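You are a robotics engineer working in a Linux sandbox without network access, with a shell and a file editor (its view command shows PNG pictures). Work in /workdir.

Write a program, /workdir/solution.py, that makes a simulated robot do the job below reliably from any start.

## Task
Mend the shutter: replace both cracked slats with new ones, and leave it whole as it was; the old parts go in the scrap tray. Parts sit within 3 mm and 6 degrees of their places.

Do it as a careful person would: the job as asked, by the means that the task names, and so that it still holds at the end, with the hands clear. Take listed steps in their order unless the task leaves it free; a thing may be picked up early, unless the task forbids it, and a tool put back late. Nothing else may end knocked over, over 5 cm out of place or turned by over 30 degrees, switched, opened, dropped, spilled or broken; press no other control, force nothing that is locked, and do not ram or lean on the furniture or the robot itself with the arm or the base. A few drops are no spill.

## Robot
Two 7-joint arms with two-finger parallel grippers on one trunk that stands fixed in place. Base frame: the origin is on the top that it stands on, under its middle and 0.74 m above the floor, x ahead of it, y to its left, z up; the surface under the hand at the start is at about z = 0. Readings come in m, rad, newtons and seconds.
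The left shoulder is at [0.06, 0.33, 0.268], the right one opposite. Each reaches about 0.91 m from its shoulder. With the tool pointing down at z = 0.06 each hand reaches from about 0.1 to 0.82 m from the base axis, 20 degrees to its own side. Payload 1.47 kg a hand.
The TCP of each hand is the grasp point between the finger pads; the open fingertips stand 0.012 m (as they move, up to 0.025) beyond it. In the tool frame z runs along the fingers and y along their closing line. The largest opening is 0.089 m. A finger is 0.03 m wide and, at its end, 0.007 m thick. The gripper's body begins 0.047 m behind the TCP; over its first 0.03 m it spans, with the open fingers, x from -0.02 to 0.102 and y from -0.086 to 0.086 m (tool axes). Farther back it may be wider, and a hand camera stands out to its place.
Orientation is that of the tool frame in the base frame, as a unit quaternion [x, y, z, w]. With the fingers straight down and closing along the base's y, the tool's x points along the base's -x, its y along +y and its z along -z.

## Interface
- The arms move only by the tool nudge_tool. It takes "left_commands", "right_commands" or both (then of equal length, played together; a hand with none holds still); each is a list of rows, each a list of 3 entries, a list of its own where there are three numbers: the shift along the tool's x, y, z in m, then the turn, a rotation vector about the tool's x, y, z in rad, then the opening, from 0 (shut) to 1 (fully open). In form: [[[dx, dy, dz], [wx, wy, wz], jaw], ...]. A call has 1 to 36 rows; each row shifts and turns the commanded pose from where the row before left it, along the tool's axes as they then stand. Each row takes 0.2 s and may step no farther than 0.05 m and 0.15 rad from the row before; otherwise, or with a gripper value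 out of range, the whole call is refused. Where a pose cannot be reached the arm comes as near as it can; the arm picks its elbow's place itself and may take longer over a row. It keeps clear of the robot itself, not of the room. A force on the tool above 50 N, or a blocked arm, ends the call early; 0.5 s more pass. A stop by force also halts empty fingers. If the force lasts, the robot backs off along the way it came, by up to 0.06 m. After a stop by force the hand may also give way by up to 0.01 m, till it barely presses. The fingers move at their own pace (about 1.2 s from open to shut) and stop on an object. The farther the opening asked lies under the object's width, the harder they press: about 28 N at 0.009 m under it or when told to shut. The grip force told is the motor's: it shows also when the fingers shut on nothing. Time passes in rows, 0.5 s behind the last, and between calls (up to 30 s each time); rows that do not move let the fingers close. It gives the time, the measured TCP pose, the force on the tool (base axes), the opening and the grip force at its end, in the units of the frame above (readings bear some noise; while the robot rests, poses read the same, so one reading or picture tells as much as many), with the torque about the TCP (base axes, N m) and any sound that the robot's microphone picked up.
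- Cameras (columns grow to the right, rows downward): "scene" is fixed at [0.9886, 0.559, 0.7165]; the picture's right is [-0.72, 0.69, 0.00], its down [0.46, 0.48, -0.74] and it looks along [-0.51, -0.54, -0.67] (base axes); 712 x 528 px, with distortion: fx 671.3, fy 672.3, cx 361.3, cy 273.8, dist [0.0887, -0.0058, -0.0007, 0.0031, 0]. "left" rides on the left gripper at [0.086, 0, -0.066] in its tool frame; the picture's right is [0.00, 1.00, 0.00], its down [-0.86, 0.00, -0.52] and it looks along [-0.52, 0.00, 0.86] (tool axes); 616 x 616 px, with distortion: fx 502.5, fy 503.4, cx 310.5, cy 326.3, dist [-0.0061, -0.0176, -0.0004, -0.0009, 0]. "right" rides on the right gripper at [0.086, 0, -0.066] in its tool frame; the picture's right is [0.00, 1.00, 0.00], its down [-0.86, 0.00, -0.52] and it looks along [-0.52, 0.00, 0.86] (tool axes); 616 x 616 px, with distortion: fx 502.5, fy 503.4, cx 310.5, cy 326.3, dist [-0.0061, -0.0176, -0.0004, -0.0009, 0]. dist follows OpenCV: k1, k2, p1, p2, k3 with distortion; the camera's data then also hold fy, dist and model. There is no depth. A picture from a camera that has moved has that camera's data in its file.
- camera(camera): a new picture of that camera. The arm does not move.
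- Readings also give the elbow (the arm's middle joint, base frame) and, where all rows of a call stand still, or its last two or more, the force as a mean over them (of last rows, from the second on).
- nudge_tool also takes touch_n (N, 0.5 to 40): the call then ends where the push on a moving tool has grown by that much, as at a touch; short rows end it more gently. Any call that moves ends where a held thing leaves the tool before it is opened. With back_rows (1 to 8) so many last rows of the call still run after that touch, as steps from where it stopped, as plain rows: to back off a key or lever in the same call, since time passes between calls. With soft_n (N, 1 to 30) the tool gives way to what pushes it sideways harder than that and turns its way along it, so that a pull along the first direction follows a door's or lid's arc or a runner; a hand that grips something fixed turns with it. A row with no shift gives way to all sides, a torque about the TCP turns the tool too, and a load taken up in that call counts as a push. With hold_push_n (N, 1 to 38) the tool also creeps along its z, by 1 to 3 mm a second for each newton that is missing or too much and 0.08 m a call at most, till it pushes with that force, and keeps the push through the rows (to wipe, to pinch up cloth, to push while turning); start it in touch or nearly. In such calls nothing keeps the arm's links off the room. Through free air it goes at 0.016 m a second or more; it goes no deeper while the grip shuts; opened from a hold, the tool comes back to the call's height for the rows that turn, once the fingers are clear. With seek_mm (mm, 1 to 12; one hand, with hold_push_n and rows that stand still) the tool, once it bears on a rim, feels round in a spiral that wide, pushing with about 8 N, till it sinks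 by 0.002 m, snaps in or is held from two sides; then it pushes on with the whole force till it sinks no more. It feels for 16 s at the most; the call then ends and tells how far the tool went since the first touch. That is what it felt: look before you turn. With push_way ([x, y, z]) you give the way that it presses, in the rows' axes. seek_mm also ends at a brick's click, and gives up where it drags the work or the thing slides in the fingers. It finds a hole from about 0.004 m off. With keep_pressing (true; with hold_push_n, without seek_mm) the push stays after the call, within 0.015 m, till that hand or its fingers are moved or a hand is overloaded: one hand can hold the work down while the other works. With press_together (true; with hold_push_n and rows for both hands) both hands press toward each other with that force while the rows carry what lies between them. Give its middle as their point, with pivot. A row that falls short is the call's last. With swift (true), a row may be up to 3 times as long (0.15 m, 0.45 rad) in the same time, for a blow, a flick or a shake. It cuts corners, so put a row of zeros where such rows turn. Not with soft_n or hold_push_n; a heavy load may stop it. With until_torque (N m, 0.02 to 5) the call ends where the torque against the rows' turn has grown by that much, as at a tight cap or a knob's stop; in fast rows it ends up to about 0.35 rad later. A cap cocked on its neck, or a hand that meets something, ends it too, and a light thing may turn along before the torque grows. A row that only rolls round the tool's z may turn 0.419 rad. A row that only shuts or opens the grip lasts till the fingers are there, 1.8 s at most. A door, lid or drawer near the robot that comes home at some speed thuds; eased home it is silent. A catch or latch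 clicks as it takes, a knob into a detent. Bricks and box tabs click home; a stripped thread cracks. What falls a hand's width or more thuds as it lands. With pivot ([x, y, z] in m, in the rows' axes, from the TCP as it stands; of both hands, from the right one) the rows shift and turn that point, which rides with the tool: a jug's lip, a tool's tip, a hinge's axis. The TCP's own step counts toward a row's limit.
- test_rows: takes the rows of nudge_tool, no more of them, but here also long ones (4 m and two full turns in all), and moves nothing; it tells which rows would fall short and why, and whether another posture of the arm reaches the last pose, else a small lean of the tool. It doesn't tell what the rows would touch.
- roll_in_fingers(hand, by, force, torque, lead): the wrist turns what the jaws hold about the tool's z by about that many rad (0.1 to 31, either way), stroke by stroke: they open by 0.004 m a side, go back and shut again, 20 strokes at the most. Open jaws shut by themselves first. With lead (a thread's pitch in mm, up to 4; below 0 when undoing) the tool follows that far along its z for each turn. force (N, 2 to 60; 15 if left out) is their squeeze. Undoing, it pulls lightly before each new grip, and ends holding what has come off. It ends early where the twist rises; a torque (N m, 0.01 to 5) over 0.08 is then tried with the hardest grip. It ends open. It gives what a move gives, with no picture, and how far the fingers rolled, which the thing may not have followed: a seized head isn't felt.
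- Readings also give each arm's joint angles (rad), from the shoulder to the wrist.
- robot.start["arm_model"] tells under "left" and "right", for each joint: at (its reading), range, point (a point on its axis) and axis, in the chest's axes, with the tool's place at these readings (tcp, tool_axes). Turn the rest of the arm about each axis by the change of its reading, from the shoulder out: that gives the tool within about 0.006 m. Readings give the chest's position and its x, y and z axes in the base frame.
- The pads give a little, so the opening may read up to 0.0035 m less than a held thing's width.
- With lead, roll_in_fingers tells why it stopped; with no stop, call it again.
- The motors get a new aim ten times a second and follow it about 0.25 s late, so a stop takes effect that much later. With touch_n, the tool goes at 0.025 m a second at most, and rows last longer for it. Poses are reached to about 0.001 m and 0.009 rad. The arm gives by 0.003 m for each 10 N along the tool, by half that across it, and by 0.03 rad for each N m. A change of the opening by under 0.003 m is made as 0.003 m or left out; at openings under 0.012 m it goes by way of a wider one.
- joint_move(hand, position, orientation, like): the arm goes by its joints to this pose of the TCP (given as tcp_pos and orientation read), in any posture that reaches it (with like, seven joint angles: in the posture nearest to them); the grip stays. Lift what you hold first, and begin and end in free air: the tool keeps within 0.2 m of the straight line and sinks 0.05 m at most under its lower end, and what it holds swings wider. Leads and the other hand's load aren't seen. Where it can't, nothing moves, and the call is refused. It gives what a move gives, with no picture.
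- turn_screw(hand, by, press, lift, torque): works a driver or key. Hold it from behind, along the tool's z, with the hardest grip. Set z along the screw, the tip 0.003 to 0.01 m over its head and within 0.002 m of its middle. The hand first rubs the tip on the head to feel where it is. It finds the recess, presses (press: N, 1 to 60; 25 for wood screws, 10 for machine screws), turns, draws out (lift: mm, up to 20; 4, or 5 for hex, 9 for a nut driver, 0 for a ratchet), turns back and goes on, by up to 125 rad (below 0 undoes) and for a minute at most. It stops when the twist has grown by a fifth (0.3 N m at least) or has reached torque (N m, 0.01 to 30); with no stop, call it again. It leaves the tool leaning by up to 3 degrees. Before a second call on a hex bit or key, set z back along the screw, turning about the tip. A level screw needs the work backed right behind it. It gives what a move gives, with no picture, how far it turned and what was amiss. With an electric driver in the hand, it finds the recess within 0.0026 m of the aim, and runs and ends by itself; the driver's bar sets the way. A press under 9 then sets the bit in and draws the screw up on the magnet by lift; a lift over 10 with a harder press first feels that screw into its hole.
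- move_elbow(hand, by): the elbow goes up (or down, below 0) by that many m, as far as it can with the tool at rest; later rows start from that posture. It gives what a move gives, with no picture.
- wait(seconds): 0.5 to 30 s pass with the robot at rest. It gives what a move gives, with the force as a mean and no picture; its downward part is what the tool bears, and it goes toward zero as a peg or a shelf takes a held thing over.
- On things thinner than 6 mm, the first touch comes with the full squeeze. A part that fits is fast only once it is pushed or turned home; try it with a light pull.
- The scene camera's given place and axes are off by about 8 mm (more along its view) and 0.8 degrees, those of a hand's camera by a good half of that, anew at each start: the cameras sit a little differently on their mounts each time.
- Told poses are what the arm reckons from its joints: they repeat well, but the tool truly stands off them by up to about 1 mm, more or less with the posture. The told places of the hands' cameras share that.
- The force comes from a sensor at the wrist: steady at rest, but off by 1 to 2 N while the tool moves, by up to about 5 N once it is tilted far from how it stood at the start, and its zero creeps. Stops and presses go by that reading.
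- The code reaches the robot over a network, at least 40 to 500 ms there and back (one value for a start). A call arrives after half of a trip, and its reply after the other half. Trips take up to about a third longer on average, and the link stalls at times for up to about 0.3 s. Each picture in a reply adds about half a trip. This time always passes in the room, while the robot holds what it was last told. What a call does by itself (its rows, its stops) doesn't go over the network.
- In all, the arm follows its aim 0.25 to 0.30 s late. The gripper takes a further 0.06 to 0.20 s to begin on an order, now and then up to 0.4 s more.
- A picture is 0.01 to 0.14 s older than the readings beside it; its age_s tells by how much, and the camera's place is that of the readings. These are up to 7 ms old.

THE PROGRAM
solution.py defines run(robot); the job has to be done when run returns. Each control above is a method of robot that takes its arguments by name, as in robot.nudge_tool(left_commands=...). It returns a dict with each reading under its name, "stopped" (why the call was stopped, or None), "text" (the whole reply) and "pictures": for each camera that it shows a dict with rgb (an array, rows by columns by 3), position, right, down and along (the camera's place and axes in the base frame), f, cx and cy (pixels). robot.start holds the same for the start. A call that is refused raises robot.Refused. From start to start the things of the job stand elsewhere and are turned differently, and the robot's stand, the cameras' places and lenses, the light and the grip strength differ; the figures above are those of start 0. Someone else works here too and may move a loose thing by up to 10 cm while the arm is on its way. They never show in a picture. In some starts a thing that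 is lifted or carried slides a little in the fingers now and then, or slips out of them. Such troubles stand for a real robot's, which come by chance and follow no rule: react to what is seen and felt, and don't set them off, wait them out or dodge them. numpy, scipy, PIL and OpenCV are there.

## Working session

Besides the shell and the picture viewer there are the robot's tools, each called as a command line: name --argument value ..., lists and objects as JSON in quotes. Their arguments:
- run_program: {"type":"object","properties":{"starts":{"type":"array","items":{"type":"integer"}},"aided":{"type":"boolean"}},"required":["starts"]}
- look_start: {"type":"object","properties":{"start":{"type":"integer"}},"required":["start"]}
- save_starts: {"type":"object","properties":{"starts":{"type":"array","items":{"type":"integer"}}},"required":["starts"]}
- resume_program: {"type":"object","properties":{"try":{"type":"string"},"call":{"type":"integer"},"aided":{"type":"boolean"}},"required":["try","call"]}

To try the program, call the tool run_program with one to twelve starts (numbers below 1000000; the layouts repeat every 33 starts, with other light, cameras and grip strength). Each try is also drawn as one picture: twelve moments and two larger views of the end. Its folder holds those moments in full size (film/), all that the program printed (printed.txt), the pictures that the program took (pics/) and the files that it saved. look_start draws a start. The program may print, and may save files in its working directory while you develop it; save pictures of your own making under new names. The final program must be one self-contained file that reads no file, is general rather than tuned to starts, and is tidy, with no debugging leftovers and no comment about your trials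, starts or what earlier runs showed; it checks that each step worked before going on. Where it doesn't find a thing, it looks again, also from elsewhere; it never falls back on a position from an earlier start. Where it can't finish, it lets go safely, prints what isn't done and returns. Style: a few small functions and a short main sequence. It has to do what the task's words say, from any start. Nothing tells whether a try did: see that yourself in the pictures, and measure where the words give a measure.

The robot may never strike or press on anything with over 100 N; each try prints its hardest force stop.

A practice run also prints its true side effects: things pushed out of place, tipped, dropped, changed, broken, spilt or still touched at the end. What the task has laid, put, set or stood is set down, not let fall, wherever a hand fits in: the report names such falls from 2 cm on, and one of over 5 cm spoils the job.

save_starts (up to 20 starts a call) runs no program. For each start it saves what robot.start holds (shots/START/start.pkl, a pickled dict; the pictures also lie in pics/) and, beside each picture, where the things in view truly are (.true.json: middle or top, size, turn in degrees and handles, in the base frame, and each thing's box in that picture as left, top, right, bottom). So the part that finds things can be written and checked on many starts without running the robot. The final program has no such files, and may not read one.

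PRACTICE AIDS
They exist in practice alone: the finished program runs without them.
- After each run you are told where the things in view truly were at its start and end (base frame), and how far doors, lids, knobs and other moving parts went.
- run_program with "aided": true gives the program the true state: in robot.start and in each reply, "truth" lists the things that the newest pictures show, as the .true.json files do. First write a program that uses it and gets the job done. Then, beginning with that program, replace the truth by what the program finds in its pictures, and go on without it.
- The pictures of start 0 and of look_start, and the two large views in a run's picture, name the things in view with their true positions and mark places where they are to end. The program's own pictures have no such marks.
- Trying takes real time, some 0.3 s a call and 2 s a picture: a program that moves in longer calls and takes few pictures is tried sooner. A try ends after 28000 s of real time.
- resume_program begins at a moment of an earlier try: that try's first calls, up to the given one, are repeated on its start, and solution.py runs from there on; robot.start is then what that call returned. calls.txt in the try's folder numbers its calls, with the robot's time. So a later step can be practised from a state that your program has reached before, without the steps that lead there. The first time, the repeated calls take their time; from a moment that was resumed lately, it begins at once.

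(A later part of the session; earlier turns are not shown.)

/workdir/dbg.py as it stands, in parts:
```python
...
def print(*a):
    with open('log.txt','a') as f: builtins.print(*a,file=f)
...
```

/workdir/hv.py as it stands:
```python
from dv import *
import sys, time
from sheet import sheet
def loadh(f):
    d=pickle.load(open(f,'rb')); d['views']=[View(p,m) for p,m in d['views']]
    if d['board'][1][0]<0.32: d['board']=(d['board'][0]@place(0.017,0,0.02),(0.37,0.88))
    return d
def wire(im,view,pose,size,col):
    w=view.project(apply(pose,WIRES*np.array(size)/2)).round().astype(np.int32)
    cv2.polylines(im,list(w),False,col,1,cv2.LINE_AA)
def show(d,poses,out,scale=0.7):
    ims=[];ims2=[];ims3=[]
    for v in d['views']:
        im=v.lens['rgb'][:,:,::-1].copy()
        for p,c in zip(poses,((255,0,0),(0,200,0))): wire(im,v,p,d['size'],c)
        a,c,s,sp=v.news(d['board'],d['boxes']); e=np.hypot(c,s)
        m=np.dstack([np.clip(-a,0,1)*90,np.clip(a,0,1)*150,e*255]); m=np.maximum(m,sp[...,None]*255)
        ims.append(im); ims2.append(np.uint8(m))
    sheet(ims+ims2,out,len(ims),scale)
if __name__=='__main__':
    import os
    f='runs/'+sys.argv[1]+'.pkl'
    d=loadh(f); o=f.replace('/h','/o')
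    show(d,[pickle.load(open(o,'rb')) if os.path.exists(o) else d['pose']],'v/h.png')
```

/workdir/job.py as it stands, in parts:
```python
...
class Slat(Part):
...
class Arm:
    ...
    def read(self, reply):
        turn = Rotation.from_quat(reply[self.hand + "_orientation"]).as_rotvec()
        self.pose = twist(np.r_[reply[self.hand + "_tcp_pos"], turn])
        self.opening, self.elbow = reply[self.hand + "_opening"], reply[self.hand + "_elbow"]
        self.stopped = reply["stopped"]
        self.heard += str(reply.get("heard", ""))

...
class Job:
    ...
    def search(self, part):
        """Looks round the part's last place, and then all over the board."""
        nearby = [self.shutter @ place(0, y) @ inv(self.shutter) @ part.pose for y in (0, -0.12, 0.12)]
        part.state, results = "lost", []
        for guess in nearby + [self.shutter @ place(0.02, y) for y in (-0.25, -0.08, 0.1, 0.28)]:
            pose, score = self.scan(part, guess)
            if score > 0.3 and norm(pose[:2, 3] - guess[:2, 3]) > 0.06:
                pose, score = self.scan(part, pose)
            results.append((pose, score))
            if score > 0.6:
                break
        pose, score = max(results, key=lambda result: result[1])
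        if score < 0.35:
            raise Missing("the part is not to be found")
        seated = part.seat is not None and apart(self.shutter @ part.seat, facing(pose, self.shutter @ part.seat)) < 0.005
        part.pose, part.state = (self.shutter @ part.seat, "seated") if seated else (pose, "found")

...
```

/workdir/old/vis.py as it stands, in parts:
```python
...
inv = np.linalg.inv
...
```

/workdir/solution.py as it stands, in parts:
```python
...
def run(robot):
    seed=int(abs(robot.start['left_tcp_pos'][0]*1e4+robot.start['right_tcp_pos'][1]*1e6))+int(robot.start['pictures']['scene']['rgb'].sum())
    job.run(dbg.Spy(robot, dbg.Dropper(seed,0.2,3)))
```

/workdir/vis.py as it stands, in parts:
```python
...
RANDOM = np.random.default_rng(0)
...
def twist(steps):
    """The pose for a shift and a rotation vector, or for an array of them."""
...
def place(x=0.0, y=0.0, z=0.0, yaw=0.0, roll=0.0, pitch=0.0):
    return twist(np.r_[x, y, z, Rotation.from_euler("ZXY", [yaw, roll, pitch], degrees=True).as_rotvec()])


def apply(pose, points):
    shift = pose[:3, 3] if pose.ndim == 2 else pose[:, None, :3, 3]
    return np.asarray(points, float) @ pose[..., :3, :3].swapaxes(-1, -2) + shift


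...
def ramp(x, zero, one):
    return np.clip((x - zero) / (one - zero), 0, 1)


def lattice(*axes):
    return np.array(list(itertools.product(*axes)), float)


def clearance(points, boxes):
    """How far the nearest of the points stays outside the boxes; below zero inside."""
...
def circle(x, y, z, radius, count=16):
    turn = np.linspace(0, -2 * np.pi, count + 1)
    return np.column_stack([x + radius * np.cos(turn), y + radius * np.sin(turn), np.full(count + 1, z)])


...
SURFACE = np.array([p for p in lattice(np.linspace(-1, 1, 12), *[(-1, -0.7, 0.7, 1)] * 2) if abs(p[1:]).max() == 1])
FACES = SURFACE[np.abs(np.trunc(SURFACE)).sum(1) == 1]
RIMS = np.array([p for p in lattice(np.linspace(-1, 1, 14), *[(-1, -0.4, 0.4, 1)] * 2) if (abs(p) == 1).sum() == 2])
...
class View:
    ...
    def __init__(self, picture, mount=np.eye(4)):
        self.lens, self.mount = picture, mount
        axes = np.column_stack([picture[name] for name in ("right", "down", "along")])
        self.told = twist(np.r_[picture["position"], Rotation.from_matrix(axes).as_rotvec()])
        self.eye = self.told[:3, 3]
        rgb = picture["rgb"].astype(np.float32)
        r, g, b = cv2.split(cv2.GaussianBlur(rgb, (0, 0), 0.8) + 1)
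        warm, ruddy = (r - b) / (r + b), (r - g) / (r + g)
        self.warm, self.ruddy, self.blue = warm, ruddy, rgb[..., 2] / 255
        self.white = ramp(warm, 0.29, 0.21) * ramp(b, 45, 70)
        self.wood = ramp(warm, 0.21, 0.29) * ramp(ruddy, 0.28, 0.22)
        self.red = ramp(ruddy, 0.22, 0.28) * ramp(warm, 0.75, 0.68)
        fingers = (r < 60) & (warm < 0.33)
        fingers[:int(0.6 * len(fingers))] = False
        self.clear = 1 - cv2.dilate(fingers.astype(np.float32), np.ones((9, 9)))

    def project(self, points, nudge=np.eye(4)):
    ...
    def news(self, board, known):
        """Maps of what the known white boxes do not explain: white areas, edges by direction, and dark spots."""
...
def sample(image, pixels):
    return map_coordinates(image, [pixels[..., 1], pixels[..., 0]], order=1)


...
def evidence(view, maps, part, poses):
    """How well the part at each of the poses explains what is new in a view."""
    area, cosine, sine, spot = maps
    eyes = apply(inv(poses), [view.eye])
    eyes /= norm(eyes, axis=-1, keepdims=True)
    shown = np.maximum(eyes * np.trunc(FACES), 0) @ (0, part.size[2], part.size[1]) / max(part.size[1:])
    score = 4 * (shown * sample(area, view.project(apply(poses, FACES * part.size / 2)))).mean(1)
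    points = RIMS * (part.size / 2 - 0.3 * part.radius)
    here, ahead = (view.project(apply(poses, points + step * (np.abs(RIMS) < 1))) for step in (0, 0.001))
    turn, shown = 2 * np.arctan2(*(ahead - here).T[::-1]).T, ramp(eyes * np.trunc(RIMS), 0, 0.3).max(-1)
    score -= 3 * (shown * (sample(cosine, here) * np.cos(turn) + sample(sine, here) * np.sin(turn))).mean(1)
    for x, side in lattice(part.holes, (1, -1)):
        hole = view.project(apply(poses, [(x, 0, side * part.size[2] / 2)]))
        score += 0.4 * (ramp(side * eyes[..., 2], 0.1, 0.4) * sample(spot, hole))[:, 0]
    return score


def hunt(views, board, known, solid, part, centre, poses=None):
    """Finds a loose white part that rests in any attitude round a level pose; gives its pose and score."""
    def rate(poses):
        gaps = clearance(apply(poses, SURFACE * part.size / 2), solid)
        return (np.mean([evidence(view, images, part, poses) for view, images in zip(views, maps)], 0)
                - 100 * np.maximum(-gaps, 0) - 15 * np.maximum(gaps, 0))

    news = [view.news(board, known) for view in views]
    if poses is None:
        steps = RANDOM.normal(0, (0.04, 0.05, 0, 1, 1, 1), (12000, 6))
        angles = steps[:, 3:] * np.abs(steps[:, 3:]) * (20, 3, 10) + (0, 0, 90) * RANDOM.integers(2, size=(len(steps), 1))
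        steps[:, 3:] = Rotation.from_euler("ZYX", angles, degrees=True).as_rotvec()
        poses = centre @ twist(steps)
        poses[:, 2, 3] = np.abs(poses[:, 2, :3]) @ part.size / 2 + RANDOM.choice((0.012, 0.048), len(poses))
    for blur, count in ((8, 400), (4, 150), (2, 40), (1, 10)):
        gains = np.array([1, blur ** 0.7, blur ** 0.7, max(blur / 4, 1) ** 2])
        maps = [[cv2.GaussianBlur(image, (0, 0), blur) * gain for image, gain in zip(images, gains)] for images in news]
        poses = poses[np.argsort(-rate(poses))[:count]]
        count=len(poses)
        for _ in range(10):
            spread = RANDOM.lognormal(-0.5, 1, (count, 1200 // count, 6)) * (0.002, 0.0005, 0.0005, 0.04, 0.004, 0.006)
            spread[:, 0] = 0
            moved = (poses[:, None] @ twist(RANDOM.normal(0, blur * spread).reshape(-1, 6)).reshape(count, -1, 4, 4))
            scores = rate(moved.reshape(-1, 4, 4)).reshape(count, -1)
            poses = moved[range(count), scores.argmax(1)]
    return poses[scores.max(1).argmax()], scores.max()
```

View /workdir/runs/020_start9/film/11_297s.png

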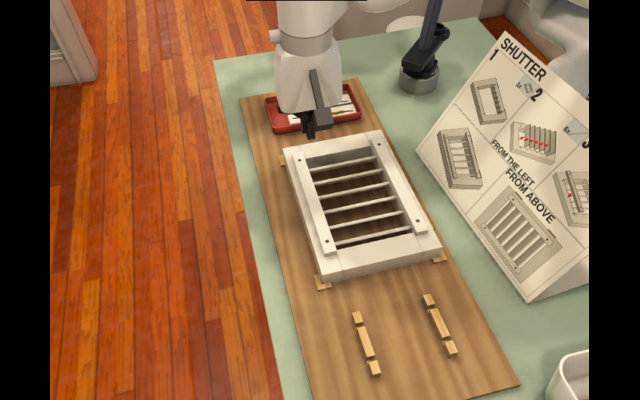

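```bash
cd /workdir && cat > t10.py <<'E'
from hv import *
import job
d=loadh('runs/020_start1/h087.pkl')
part=job.Slat()
P=place(0.4986,-0.0867,0.047,-0.4,-37.1,-16.4)
ims=[]
for v in d['views']:
    m=[cv2.GaussianBlur(x,(0,0),1) for x in v.news(d['board'],d['boxes'])]; z=0*m[0]
    print(evidence(v,[m[0],z,z,z],part,P[None]),evidence(v,[z,m[1],m[2],z],part,P[None]))
    a,c,s,sp=v.news(d['board'],d['boxes']); e=np.hypot(c,s)
    im=np.uint8(np.dstack([np.clip(-a,0,1)*90,np.clip(a,0,1)*150,e*255]))
    im=cv2.resize(im,None,fx=1.6,fy=1.6)
    for p in v.project(apply(P,RIMS*(part.size/2-0.3*part.radius))): cv2.circle(im,tuple(int(q*1.6) for q in p),1,(255,255,255),-1)
    for p in v.project(apply(P,FACES*part.size/2)): cv2.circle(im,tuple(int(q*1.6) for q in p),1,(0,255,255),-1)
    ims.append(im[192:960,160:672])
cv2.imwrite('v/h.png',np.hstack(ims))
E
python t10.py
```

```text
[-0.062] [0.1678]
[-0.0301] [0.2752]
[-0.014] [0.25]
```

View /workdir/v/h.png

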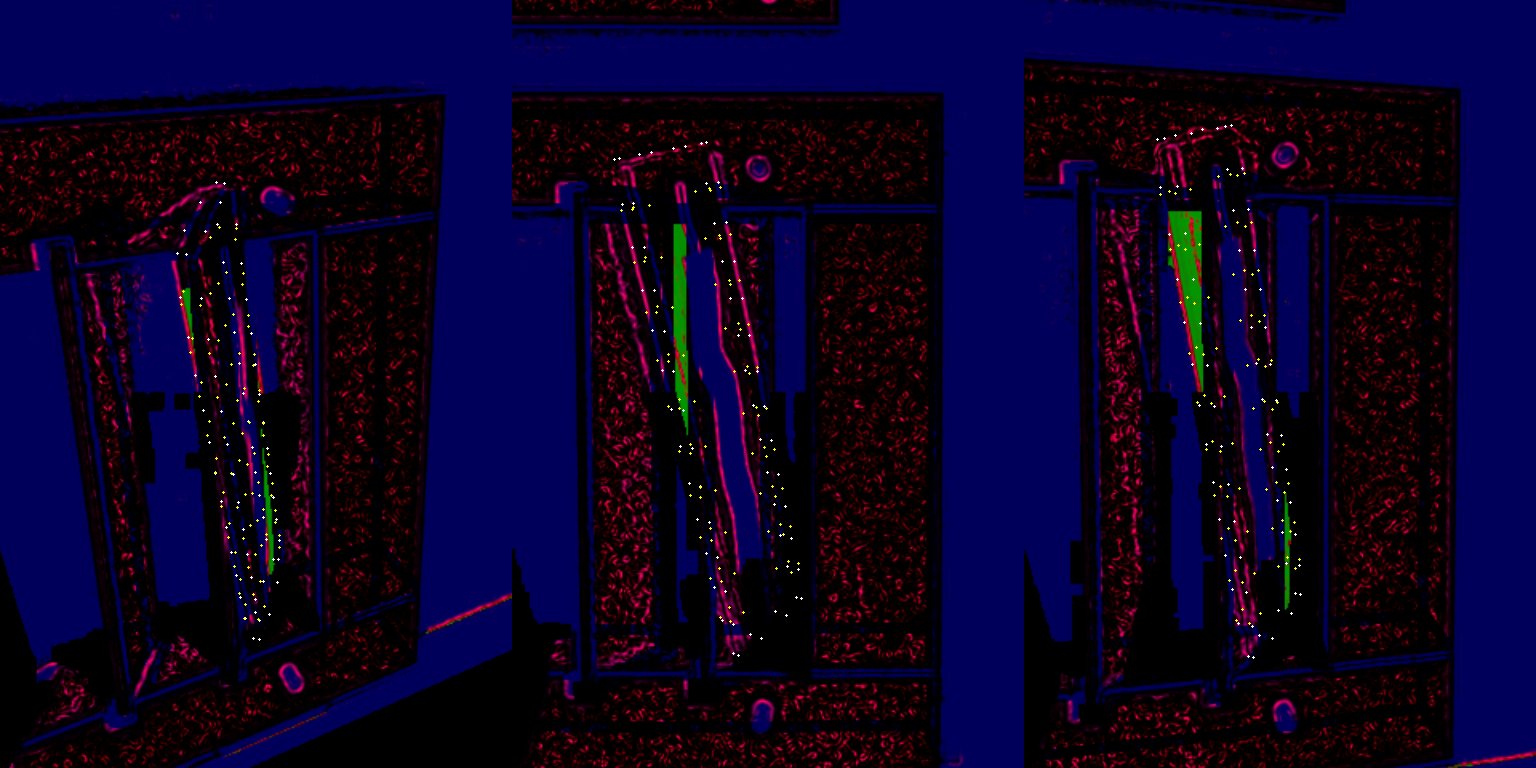

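```bash
cd /workdir && cp vis.py old/vis_c.py && cp job.py old/job_c.py && python - <<'E'
s=open('vis.py').read()
s=s.replace('''        fingers = (r < 60) & (warm < 0.33)
        fingers[:int(0.6 * len(fingers))] = False
        self.clear = 1 - cv2.dilate(fingers.astype(np.float32), np.ones((9, 9)))
''','''        dark = np.uint8((r < 60) & (warm < 0.33))
        dark[:int(0.6 * len(dark))] = 0
        _, blobs = cv2.connectedComponents(cv2.morphologyEx(dark, cv2.MORPH_OPEN, np.ones((13, 13))))
        self.clear = 1 - cv2.dilate(np.float32(np.isin(blobs, blobs[-1]) & (blobs > 0)), np.ones((13, 13)))
''')
old=s[s.index("    eyes = apply(inv(poses), [view.eye])"):s.index("    for x, side in lattice(part.holes")]
new='''    eyes, core = apply(inv(poses), [view.eye]), part.size / 2 - part.radius
    rays = (eyes - RIMS * core) * np.trunc(RIMS)
    bulge = (np.abs(rays).sum(-1, keepdims=True) - np.abs(rays)) * np.trunc(RIMS)
    points = RIMS * core + part.radius * bulge / norm(bulge, axis=-1, keepdims=True)
    here, ahead = (view.project(apply(poses, points + step * (np.abs(RIMS) < 1))) for step in (0, 0.001))
    turn, shown = 2 * np.arctan2(*(ahead - here).T[::-1]).T, ramp(rays.max(-1), 0, 0.03)
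    score = -3 * (shown * (sample(cosine, here) * np.cos(turn) + sample(sine, here) * np.sin(turn))).mean(1)
    eyes /= norm(eyes, axis=-1, keepdims=True)
    shown = np.maximum(eyes * np.trunc(FACES), 0) @ (0, part.size[2], part.size[1]) / max(part.size[1:])
    score += 4 * (shown * sample(area, view.project(apply(poses, FACES * (core + part.radius / 2))))).mean(1)
'''
s=s.replace(old,new)
open('vis.py','w').write(s)
E
cat > t10.py <<'E'
from hv import *
import job
d=loadh('runs/020_start1/h087.pkl')
part=job.Slat()
T=np.array([place(0.497,-0.087,0.045,roll=-35,pitch=p) for p in (-12,-14,-16,-18)]*20)
P,ts=hunt(d['views'],d['board'],d['boxes'],d['solid'],part,d['centre'],T)
print(P[:3,3],Rotation.from_matrix(P[:3,:3]).as_euler('ZXY',degrees=True),ts)
for v in d['views']:
    m=[cv2.GaussianBlur(x,(0,0),1) for x in v.news(d['board'],d['boxes'])]; z=0*m[0]
    print(evidence(v,[m[0],z,z,z],part,P[None]),evidence(v,[z,m[1],m[2],z],part,P[None]))
show(d,[P],'v/h.png')
E
python t10.py
```

```text
[ 0.5068 -0.0859  0.0496] [ -0.2648 -36.6781 -17.7973] 0.30445507218481643
[-0.0203] [0.2351]
[-0.0032] [0.3802]
[0.0176] [0.3059]
```

View /workdir/v/h.png

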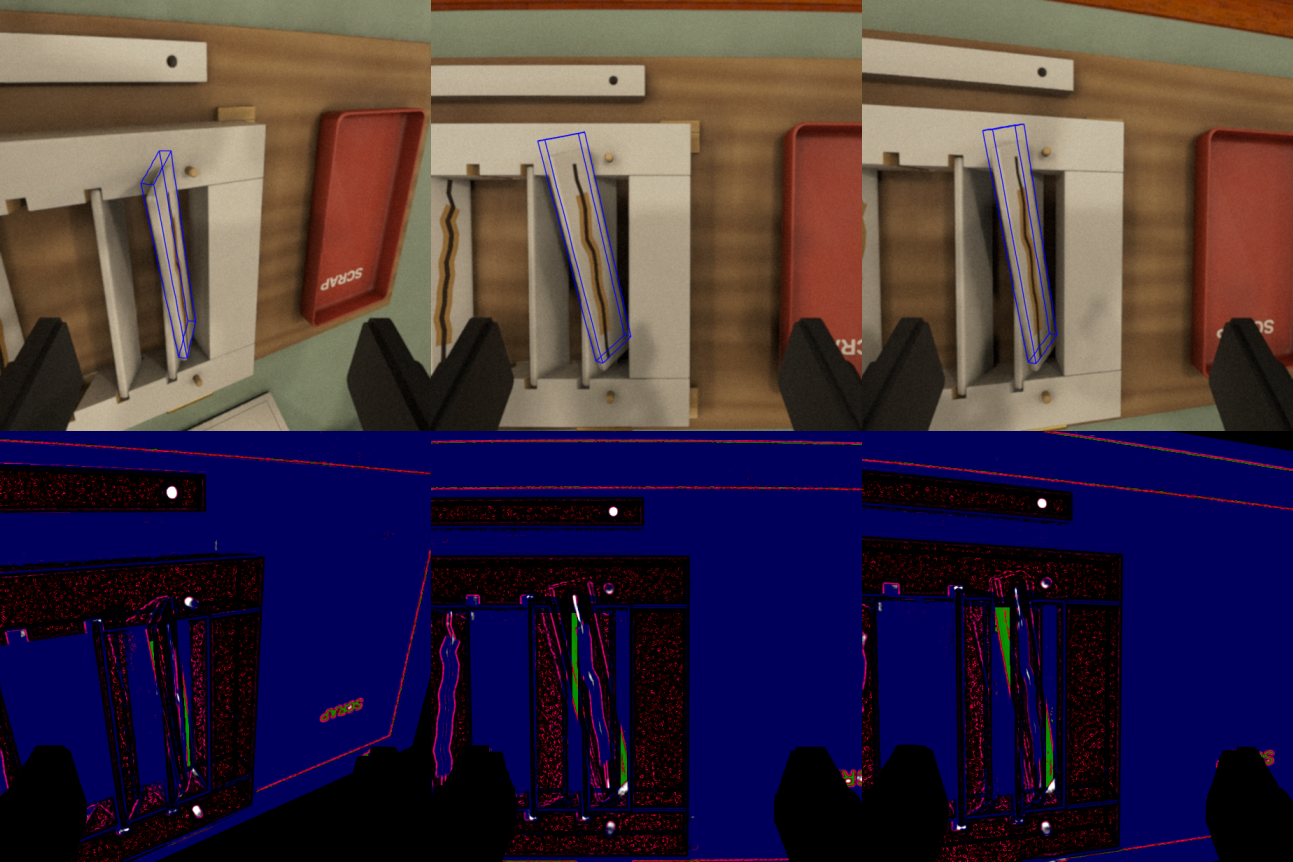

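```bash
cd /workdir && python - <<'E'
s=open('vis.py').read()
old=s[s.index("def hunt("):]
new='''def hunt(views, board, known, solid, part, centre, poses=None):
    """Finds a loose white part that rests in any attitude round a level pose; gives its pose and score."""
    def rate(poses):
        gaps = clearance(apply(poses, SURFACE * part.size / 2), solid)
        return (np.mean([evidence(view, images, part, poses) for view, images in zip(views, maps)], 0)
                - (100 * np.maximum(-gaps, 0) + 15 * np.maximum(gaps, 0)) / blur)

    news = [view.news(board, known) for view in views]
    if poses is None:
        poses = centre @ attitudes(20000)
        poses[:, 2, 3] = np.abs(poses[:, 2, :3]) @ part.size / 2 + RANDOM.choice((0.012, 0.03, 0.048), len(poses))
    for blur, count in ((8, 600), (4, 200), (2, 50), (1, 10)):
        gains = np.array([1, blur ** 0.7, blur ** 0.7, max(blur / 4, 1) ** 2])
        maps = [[cv2.GaussianBlur(image, (0, 0), blur) * gain for image, gain in zip(images, gains)] for images in news]
        poses = poses[np.argsort(-rate(poses))[:count]]
        count=len(poses)
        for _ in range(12):
            spread = RANDOM.lognormal(-0.5, 1, (count, 1800 // count, 6)) * (0.002, 0.0005, 0.0005, 0.04, 0.004, 0.006)
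            spread[:, 0] = 0
            moved = (poses[:, None] @ twist(RANDOM.normal(0, blur * spread).reshape(-1, 6)).reshape(count, -1, 4, 4))
            scores = rate(moved.reshape(-1, 4, 4)).reshape(count, -1)
            poses = moved[range(count), scores.argmax(1)]
    return poses[scores.max(1).argmax()], scores.max()
'''
att='''def attitudes(count):
    """Random poses round the origin, most of them near to lying on a face."""
    shifts, spread = RANDOM.normal(0, (0.04, 0.05, 0), (count, 3)), RANDOM.normal(0, 1, (count, 3))
    lying = spread * np.abs(spread) * (20, 3, 10) + (0, 0, 90) * RANDOM.integers(2, size=(count, 1))
    angles = np.where(RANDOM.random((count, 1)) < 0.6, lying, spread * (8, 10, 50))
    return twist(np.c_[shifts, Rotation.from_euler("ZYX", angles, degrees=True).as_rotvec()])


'''
s=s.replace(old,att+new)
open('vis.py','w').write(s)
E
export OMP_NUM_THREADS=1; time python he.py '020_start[17]/|016_start7/|016_start12/h(089|095|101|174)|016_start6/h257' | cut -c1-130
```

```text
016_start12/h089  slat  off  44 z 50 score 0.70/0.00(0) err [-2. -1. -1.] yaw -0 tilt 5/0 12s 
016_start12/h095  slat  off 164 z 50 score 0.19/0.00(0) err [-30.   1. -13.] yaw -10 tilt 30/0 12s BAD
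016_start12/h101  slat  off  40 z 50 score 0.71/0.00(0) err [-2. -1. -1.] yaw 1 tilt 4/0 11s 
016_start12/h174  slat  off   6 z 22 score 1.02/0.00(0) err [-0. -1. -0.] yaw -0 tilt 9/18 12s 
016_start6/h257   slat  off   5 z 32 score 0.92/0.00(0) err [ 0. -1. -0.] yaw 11 tilt 89/90 11s 
016_start7/h056   strip off  43 z 57 score 0.81/0.00(0) err [0. 1. 1.] yaw -0 tilt 3/2 12s 
016_start7/h062   strip off  68 z 57 score 0.86/0.00(0) err [-0.  2.  1.] yaw -0 tilt 3/2 12s 
016_start7/h068   strip off 154 z 57 score 0.43/0.00(0) err [-72. -89.  36.] yaw 3 tilt 35/2 10s BAD
016_start7/h074   strip off 254 z 57 score 0.15/0.00(0) err [-62. 116.  -7.] yaw -83 tilt 89/2 12s BAD
016_start7/h080   strip off 102 z 57 score 0.43/0.00(0) err [ 18.  67. -12.] yaw 33 tilt 79/2 11s BAD
016_start7/h086   strip off 102 z 57 score 0.61/0.00(0) err [-0.  2. -1.] yaw 0 tilt 3/2 11s 
016_start7/h092   strip off 276 z 57 score 0.17/0.00(0) err [  20. -169.  -50.] yaw 88 tilt 50/2 12s BAD
020_start1/h056   strip off  49 z 53 score 1.06/0.00(0) err [-0.  1.  0.] yaw -0 tilt 0/0 11s 
020_start1/h087   slat  off  41 z 45 score 0.31/0.00(0) err [-10.   1.  -4.] yaw -18 tilt 53/54 11s BAD
020_start1/h093   slat  off 161 z 45 score 0.08/0.00(0) err [-43.  16. -21.] yaw -20 tilt 72/54 10s BAD
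020_start1/h099   slat  off  79 z 45 score 0.31/0.00(0) err [-1.  0. -2.] yaw -18 tilt 54/54 11s 
020_start1/h106   slat  off 153 z 45 score 0.09/0.00(0) err [ 6. 15. -5.] yaw -22 tilt 63/54 10s BAD
020_start1/h112   slat  off  17 z 45 score 0.23/0.00(0) err [-5.  1. -3.] yaw -19 tilt 52/54 11s 
020_start1/h118   slat  off 197 z 45 score 0.05/0.00(0) err [ -23. -242.   -5.] yaw -28 tilt 1/54 11s BAD
020_start1/h124   slat  off 377 z 45 score 0.10/0.00(0) err [  44. -390.  -24.] yaw -18 tilt 80/54 10s BAD
020_start7/h107   slat  off  37 z 50 score 0.95/0.00(0) err [-1. -1.  2.] yaw 1 tilt 1/0 11s 
020_start7/h156   slat  off  58 z 22 score 0.82/0.00(0) err [-1. -1.  1.] yaw 0 tilt 34/34 11s 
020_start7/h171   slat  off   3 z 23 score 0.96/0.00(0) err [-1. -3. -2.] yaw -0 tilt 54/40 11s BAD
020_start7/h210   strip off   2 z 17 score 2.27/0.00(0) err [-0. -0.  3.] yaw 0 tilt 8/0 11s 
real	2m14.119s
user	4m9.633s
sys	0m13.604s
```

```bash
cd /workdir && python - <<'E'
s=open('job.py').read()
s=s.replace("if score > 0.3 and norm(pose","if score > 0.2 and norm(pose").replace("if score < 0.35:","if score < 0.2:")
open('job.py','w').write(s)
E
sed -i "s/dbg.Dropper(seed,0.2,3)/dbg.Dropper(seed,0.6,5,'scrap_slat>sight_tray|slot_in>line_up')/" solution.py; cat solution.py
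```

```text
import sys; sys.path.insert(0,'/workdir')
import job, dbg
job.note=dbg.note; job.dump=dbg.dump
def run(robot):
    seed=int(abs(robot.start['left_tcp_pos'][0]*1e4+robot.start['right_tcp_pos'][1]*1e6))+int(robot.start['pictures']['scene']['rgb'].sum())
    job.run(dbg.Spy(robot, dbg.Dropper(seed,0.6,5,'scrap_slat>sight_tray|slot_in>line_up')))
```

run_program --starts '[3,5,8,10,11,17]' --aided true

```text
start 3: the program ran to its end; ended at 559 s after 292 calls; force stops 0; side effects: none; picture: runs/021_start3/film.png
truly, at the start (base frame, m): shutter slat middle [0.485, -0.09, 0.03], turned 90.0 degrees; shutter slat middle [0.485, -0.05, 0.03], turned 90.0 degrees; shutter slat middle [0.495, 0.28, 0.032], turned -174.0 degrees; shutter slat middle [0.495, 0.34, 0.032], turned -174.0 degrees; shutter slat middle [0.485, 0.07, 0.03], turned 90.0 degrees; shutter slat middle [0.485, 0.11, 0.03], turned 90.0 degrees; cover strip middle [0.574, 0.01, 0.053], turned 90.0 degrees; cover strip middle [0.396, 0.01, 0.053], turned 90.0 degrees; cracked slat middle [0.485, -0.01, 0.03], turned 90.0 degrees; cracked slat middle [0.485, 0.03, 0.03], turned 90.0 degrees; scrap tray top [0.495, -0.3, 0.014], turned 90.0 degrees; shutter leaflet middle [0.211, 0.037, 0.133], turned 88.0 degrees; shutter frame middle [0.483, 0.01, 0.033], turned 90.0 degrees; shutter work board middle [0.505, 0.01, 0.014], turned 90.0 degrees; scrap tray middle [0.495, -0.3, 0.023], turned 90.0 degrees
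truly, at the end (base frame, m): shutter slat middle [0.486, -0.091, 0.029], turned 90.0 degrees; shutter slat middle [0.486, -0.051, 0.029], turned 90.0 degrees; shutter slat middle [0.487, 0.029, 0.029], turned 90.0 degrees; shutter slat middle [0.485, -0.011, 0.029], turned 90.0 degrees; shutter slat middle [0.486, 0.069, 0.029], turned 90.0 degrees; shutter slat middle [0.486, 0.109, 0.029], turned 90.0 degrees; cover strip middle [0.575, 0.009, 0.053], turned 90.0 degrees; cover strip middle [0.397, 0.01, 0.053], turned 90.0 degrees; cracked slat middle [0.488, -0.312, 0.018], turned -91.0 degrees; cracked slat middle [0.487, -0.273, 0.018], turned -90.0 degrees; scrap tray top [0.495, -0.298, 0.014], turned 89.0 degrees; shutter frame middle [0.484, 0.009, 0.033], turned 90.0 degrees; shutter work board middle [0.505, 0.01, 0.014], turned 90.0 degrees; shutter leaflet middle [0.214, 0.038, 0.133], turned 87.0 degrees; scrap tray middle [0.495, -0.298, 0.023], turned 89.0 degrees

start 5: the program ran to its end; ended at 447 s after 261 calls; force stops 0; side effects: none; picture: runs/021_start5/film.png
truly, at the start (base frame, m): shutter slat middle [0.485, -0.04, 0.03], turned 90.0 degrees; shutter slat middle [0.485, 0.0, 0.03], turned 90.0 degrees; shutter slat middle [0.495, 0.33, 0.032], turned -174.0 degrees; shutter slat middle [0.495, 0.39, 0.032], turned -174.0 degrees; shutter slat middle [0.485, 0.12, 0.03], turned 90.0 degrees; shutter slat middle [0.485, 0.16, 0.03], turned 90.0 degrees; cover strip middle [0.574, 0.06, 0.053], turned 90.0 degrees; cover strip middle [0.396, 0.06, 0.053], turned 90.0 degrees; cracked slat middle [0.485, 0.04, 0.03], turned 90.0 degrees; cracked slat middle [0.485, 0.08, 0.03], turned 90.0 degrees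; scrap tray top [0.495, -0.25, 0.014], turned 90.0 degrees; shutter leaflet middle [0.195, 0.045, 0.133], turned 86.0 degrees; shutter frame middle [0.483, 0.06, 0.033], turned 90.0 degrees; scrap tray middle [0.495, -0.25, 0.023], turned 90.0 degrees; shutter work board middle [0.505, 0.06, 0.014], turned 90.0 degrees
truly, at the end (base frame, m): shutter slat middle [0.486, -0.041, 0.029], turned 90.0 degrees; shutter slat middle [0.486, -0.001, 0.029], turned 90.0 degrees; shutter slat middle [0.486, 0.079, 0.029], turned 90.0 degrees; shutter slat middle [0.487, 0.039, 0.029], turned 90.0 degrees; shutter slat middle [0.486, 0.119, 0.029], turned 90.0 degrees; shutter slat middle [0.486, 0.159, 0.029], turned 90.0 degrees; cover strip middle [0.575, 0.06, 0.053], turned 90.0 degrees; cover strip middle [0.397, 0.06, 0.053], turned 90.0 degrees; cracked slat middle [0.487, -0.267, 0.018], turned -90.0 degrees; cracked slat middle [0.477, -0.228, 0.018], turned 90.0 degrees; scrap tray top [0.495, -0.251, 0.014], turned 90.0 degrees; shutter frame middle [0.484, 0.06, 0.033], turned 90.0 degrees; shutter work board middle [0.505, 0.06, 0.014], turned 90.0 degrees; scrap tray middle [0.495, -0.251, 0.023], turned 90.0 degrees; shutter leaflet middle [0.208, 0.049, 0.133], turned 83.0 degrees

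start 8: the program ran to its end; ended at 801 s after 315 calls; force stops 0; side effects: none; picture: runs/021_start8/film.png
truly, at the start (base frame, m): shutter slat middle [0.485, -0.04, 0.03], turned 90.0 degrees; shutter slat middle [0.485, 0.0, 0.03], turned 90.0 degrees; shutter slat middle [0.495, 0.33, 0.032], turned -174.0 degrees; shutter slat middle [0.495, 0.39, 0.032], turned -174.0 degrees; shutter slat middle [0.485, 0.12, 0.03], turned 90.0 degrees; shutter slat middle [0.485, 0.16, 0.03], turned 90.0 degrees; cover strip middle [0.574, 0.06, 0.053], turned 90.0 degrees; cover strip middle [0.396, 0.06, 0.053], turned 90.0 degrees; cracked slat middle [0.485, 0.04, 0.03], turned 90.0 degrees; cracked slat middle [0.485, 0.08, 0.03], turned 90.0 degrees; scrap tray top [0.495, -0.25, 0.014], turned 90.0 degrees; shutter frame middle [0.483, 0.06, 0.033], turned 90.0 degrees; shutter leaflet middle [0.22, -0.042, 0.133], turned 89.0 degrees; shutter work board middle [0.505, 0.06, 0.014], turned 90.0 degrees; scrap tray middle [0.495, -0.25, 0.023], turned 90.0 degrees
truly, at the end (base frame, m): shutter slat middle [0.485, -0.04, 0.03], turned 90.0 degrees; shutter slat middle [0.485, 0.0, 0.029], turned 90.0 degrees; shutter slat middle [0.495, 0.33, 0.032], turned -166.0 degrees; shutter slat middle [0.485, 0.04, 0.029], turned 90.0 degrees; shutter slat middle [0.486, 0.12, 0.029], turned 90.0 degrees; shutter slat middle [0.486, 0.16, 0.029], turned 90.0 degrees; cover strip middle [0.64, 0.059, 0.017], turned 90.0 degrees; cover strip middle [0.496, 0.27, 0.017], turned 0.0 degrees; cracked slat middle [0.477, -0.27, 0.018], turned 90.0 degrees; cracked slat middle [0.494, -0.042, 0.045], turned 115.0 degrees; scrap tray top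 [0.496, -0.25, 0.014], turned 90.0 degrees; shutter frame middle [0.483, 0.06, 0.033], turned 90.0 degrees; shutter work board middle [0.505, 0.06, 0.014], turned 90.0 degrees; scrap tray middle [0.496, -0.25, 0.023], turned 90.0 degrees
NOT DONE: the part is not to be found

start 10: the program ran to its end; ended at 909 s after 404 calls; force stops 1, the hardest at 50 N; side effects: none; picture: runs/021_start10/film.png
truly, at the start (base frame, m): shutter slat middle [0.485, 0.06, 0.03], turned 90.0 degrees; shutter slat middle [0.485, 0.1, 0.03], turned 90.0 degrees; shutter slat middle [0.495, 0.43, 0.032], turned -174.0 degrees; shutter slat middle [0.495, 0.49, 0.032], turned -174.0 degrees; shutter slat middle [0.485, 0.22, 0.03], turned 90.0 degrees; shutter slat middle [0.485, 0.26, 0.03], turned 90.0 degrees; cover strip middle [0.574, 0.16, 0.053], turned 90.0 degrees; cover strip middle [0.396, 0.16, 0.053], turned 90.0 degrees; cracked slat middle [0.485, 0.14, 0.03], turned 90.0 degrees; cracked slat middle [0.485, 0.18, 0.03], turned 90.0 degrees; scrap tray top [0.495, -0.15, 0.014], turned 90.0 degrees; scrap tray middle [0.495, -0.15, 0.023], turned 90.0 degrees; shutter frame middle [0.483, 0.16, 0.033], turned 90.0 degrees; shutter leaflet middle [0.203, 0.052, 0.133], turned 85.0 degrees; shutter work board middle [0.505, 0.16, 0.014], turned 90.0 degrees
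truly, at the end (base frame, m): shutter slat middle [0.486, 0.06, 0.029], turned 90.0 degrees; shutter slat middle [0.486, 0.1, 0.029], turned 90.0 degrees; shutter slat middle [0.485, 0.18, 0.029], turned 90.0 degrees; shutter slat middle [0.486, 0.14, 0.029], turned -90.0 degrees; shutter slat middle [0.486, 0.22, 0.029], turned 90.0 degrees; shutter slat middle [0.486, 0.26, 0.029], turned 90.0 degrees; cover strip middle [0.575, 0.16, 0.053], turned 90.0 degrees; cover strip middle [0.397, 0.16, 0.053], turned 90.0 degrees; cracked slat middle [0.483, -0.172, 0.018], turned 89.0 degrees; cracked slat middle [0.488, -0.123, 0.018], turned -91.0 degrees; scrap tray top [0.496, -0.148, 0.014], turned 89.0 degrees; shutter frame middle [0.483, 0.16, 0.033], turned 90.0 degrees; shutter work board middle [0.505, 0.16, 0.014], turned 90.0 degrees; scrap tray middle [0.496, -0.148, 0.023], turned 89.0 degrees; shutter leaflet middle [0.216, 0.056, 0.133], turned 82.0 degrees

start 11: the program ran to its end; ended at 659 s after 349 calls; force stops 0; side effects: none; picture: runs/021_start11/film.png
truly, at the start (base frame, m): shutter slat middle [0.385, -0.088, 0.03], turned 45.0 degrees; shutter slat middle [0.414, -0.06, 0.03], turned 45.0 degrees; shutter slat middle [0.654, 0.166, 0.032], turned 141.0 degrees; shutter slat middle [0.697, 0.209, 0.032], turned 141.0 degrees; shutter slat middle [0.499, 0.025, 0.03], turned 45.0 degrees; shutter slat middle [0.527, 0.053, 0.03], turned 45.0 degrees; cover strip middle [0.519, -0.081, 0.053], turned 45.0 degrees; cover strip middle [0.393, 0.045, 0.053], turned 45.0 degrees; cracked slat middle [0.442, -0.032, 0.03], turned 45.0 degrees; cracked slat middle [0.47, -0.003, 0.03], turned 45.0 degrees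; scrap tray top [0.244, -0.244, 0.014], turned 45.0 degrees; shutter frame middle [0.454, -0.016, 0.033], turned 45.0 degrees; scrap tray middle [0.244, -0.244, 0.023], turned 45.0 degrees; shutter work board middle [0.47, -0.032, 0.014], turned 45.0 degrees
truly, at the end (base frame, m): shutter slat middle [0.386, -0.088, 0.029], turned 45.0 degrees; shutter slat middle [0.414, -0.06, 0.029], turned 45.0 degrees; shutter slat middle [0.47, -0.003, 0.029], turned 45.0 degrees; shutter slat middle [0.442, -0.032, 0.029], turned 45.0 degrees; shutter slat middle [0.499, 0.025, 0.029], turned 45.0 degrees; shutter slat middle [0.528, 0.053, 0.029], turned 45.0 degrees; cover strip middle [0.52, -0.081, 0.053], turned 45.0 degrees; cover strip middle [0.394, 0.045, 0.053], turned 45.0 degrees; cracked slat middle [0.215, -0.247, 0.018], turned 45.0 degrees; cracked slat middle [0.256, -0.219, 0.018], turned -135.0 degrees; scrap tray top [0.246, -0.242, 0.014], turned 44.0 degrees; shutter frame middle [0.455, -0.016, 0.033], turned 45.0 degrees; shutter work board middle [0.47, -0.032, 0.014], turned 45.0 degrees; scrap tray middle [0.246, -0.242, 0.023], turned 44.0 degrees

start 17: the program ran to its end; ended at 1614 s after 716 calls; force stops 0; side effects: none; picture: runs/021_start17/film.png
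truly, at the start (base frame, m): shutter slat middle [0.386, -0.018, 0.03], turned 45.0 degrees; shutter slat middle [0.414, 0.01, 0.03], turned 45.0 degrees; shutter slat middle [0.654, 0.237, 0.032], turned 141.0 degrees; shutter slat middle [0.697, 0.279, 0.032], turned 141.0 degrees; shutter slat middle [0.499, 0.095, 0.029], turned 45.0 degrees; shutter slat middle [0.527, 0.124, 0.029], turned 45.0 degrees; cover strip middle [0.52, -0.01, 0.053], turned 45.0 degrees; cover strip middle [0.394, 0.116, 0.053], turned 45.0 degrees; cracked slat middle [0.442, 0.039, 0.029], turned 45.0 degrees; cracked slat middle [0.47, 0.067, 0.029], turned 45.0 degrees; scrap tray top [0.244, -0.173, 0.014], turned 45.0 degrees; shutter leaflet middle [0.335, 0.432, 0.076], turned 61.0 degrees; shutter frame middle [0.455, 0.054, 0.033], turned 45.0 degrees; scrap tray middle [0.244, -0.173, 0.023], turned 45.0 degrees; shutter work board middle [0.47, 0.039, 0.014], turned 45.0 degrees
truly, at the end (base frame, m): shutter slat middle [0.386, -0.018, 0.029], turned 45.0 degrees; shutter slat middle [0.414, 0.01, 0.029], turned 45.0 degrees; shutter slat middle [0.471, 0.067, 0.029], turned 45.0 degrees; shutter slat middle [0.443, 0.038, 0.029], turned 45.0 degrees; shutter slat middle [0.499, 0.095, 0.029], turned 45.0 degrees; shutter slat middle [0.528, 0.124, 0.029], turned 45.0 degrees; cover strip middle [0.52, -0.01, 0.053], turned 45.0 degrees; cover strip middle [0.395, 0.116, 0.053], turned 45.0 degrees; cracked slat middle [0.217, -0.175, 0.018], turned 44.0 degrees; cracked slat middle [0.253, -0.153, 0.018], turned 45.0 degrees; shutter frame middle [0.456, 0.054, 0.033], turned 45.0 degrees; shutter work board middle [0.471, 0.039, 0.014], turned 45.0 degrees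; scrap tray middle [0.245, -0.174, 0.023], turned 45.0 degrees
```

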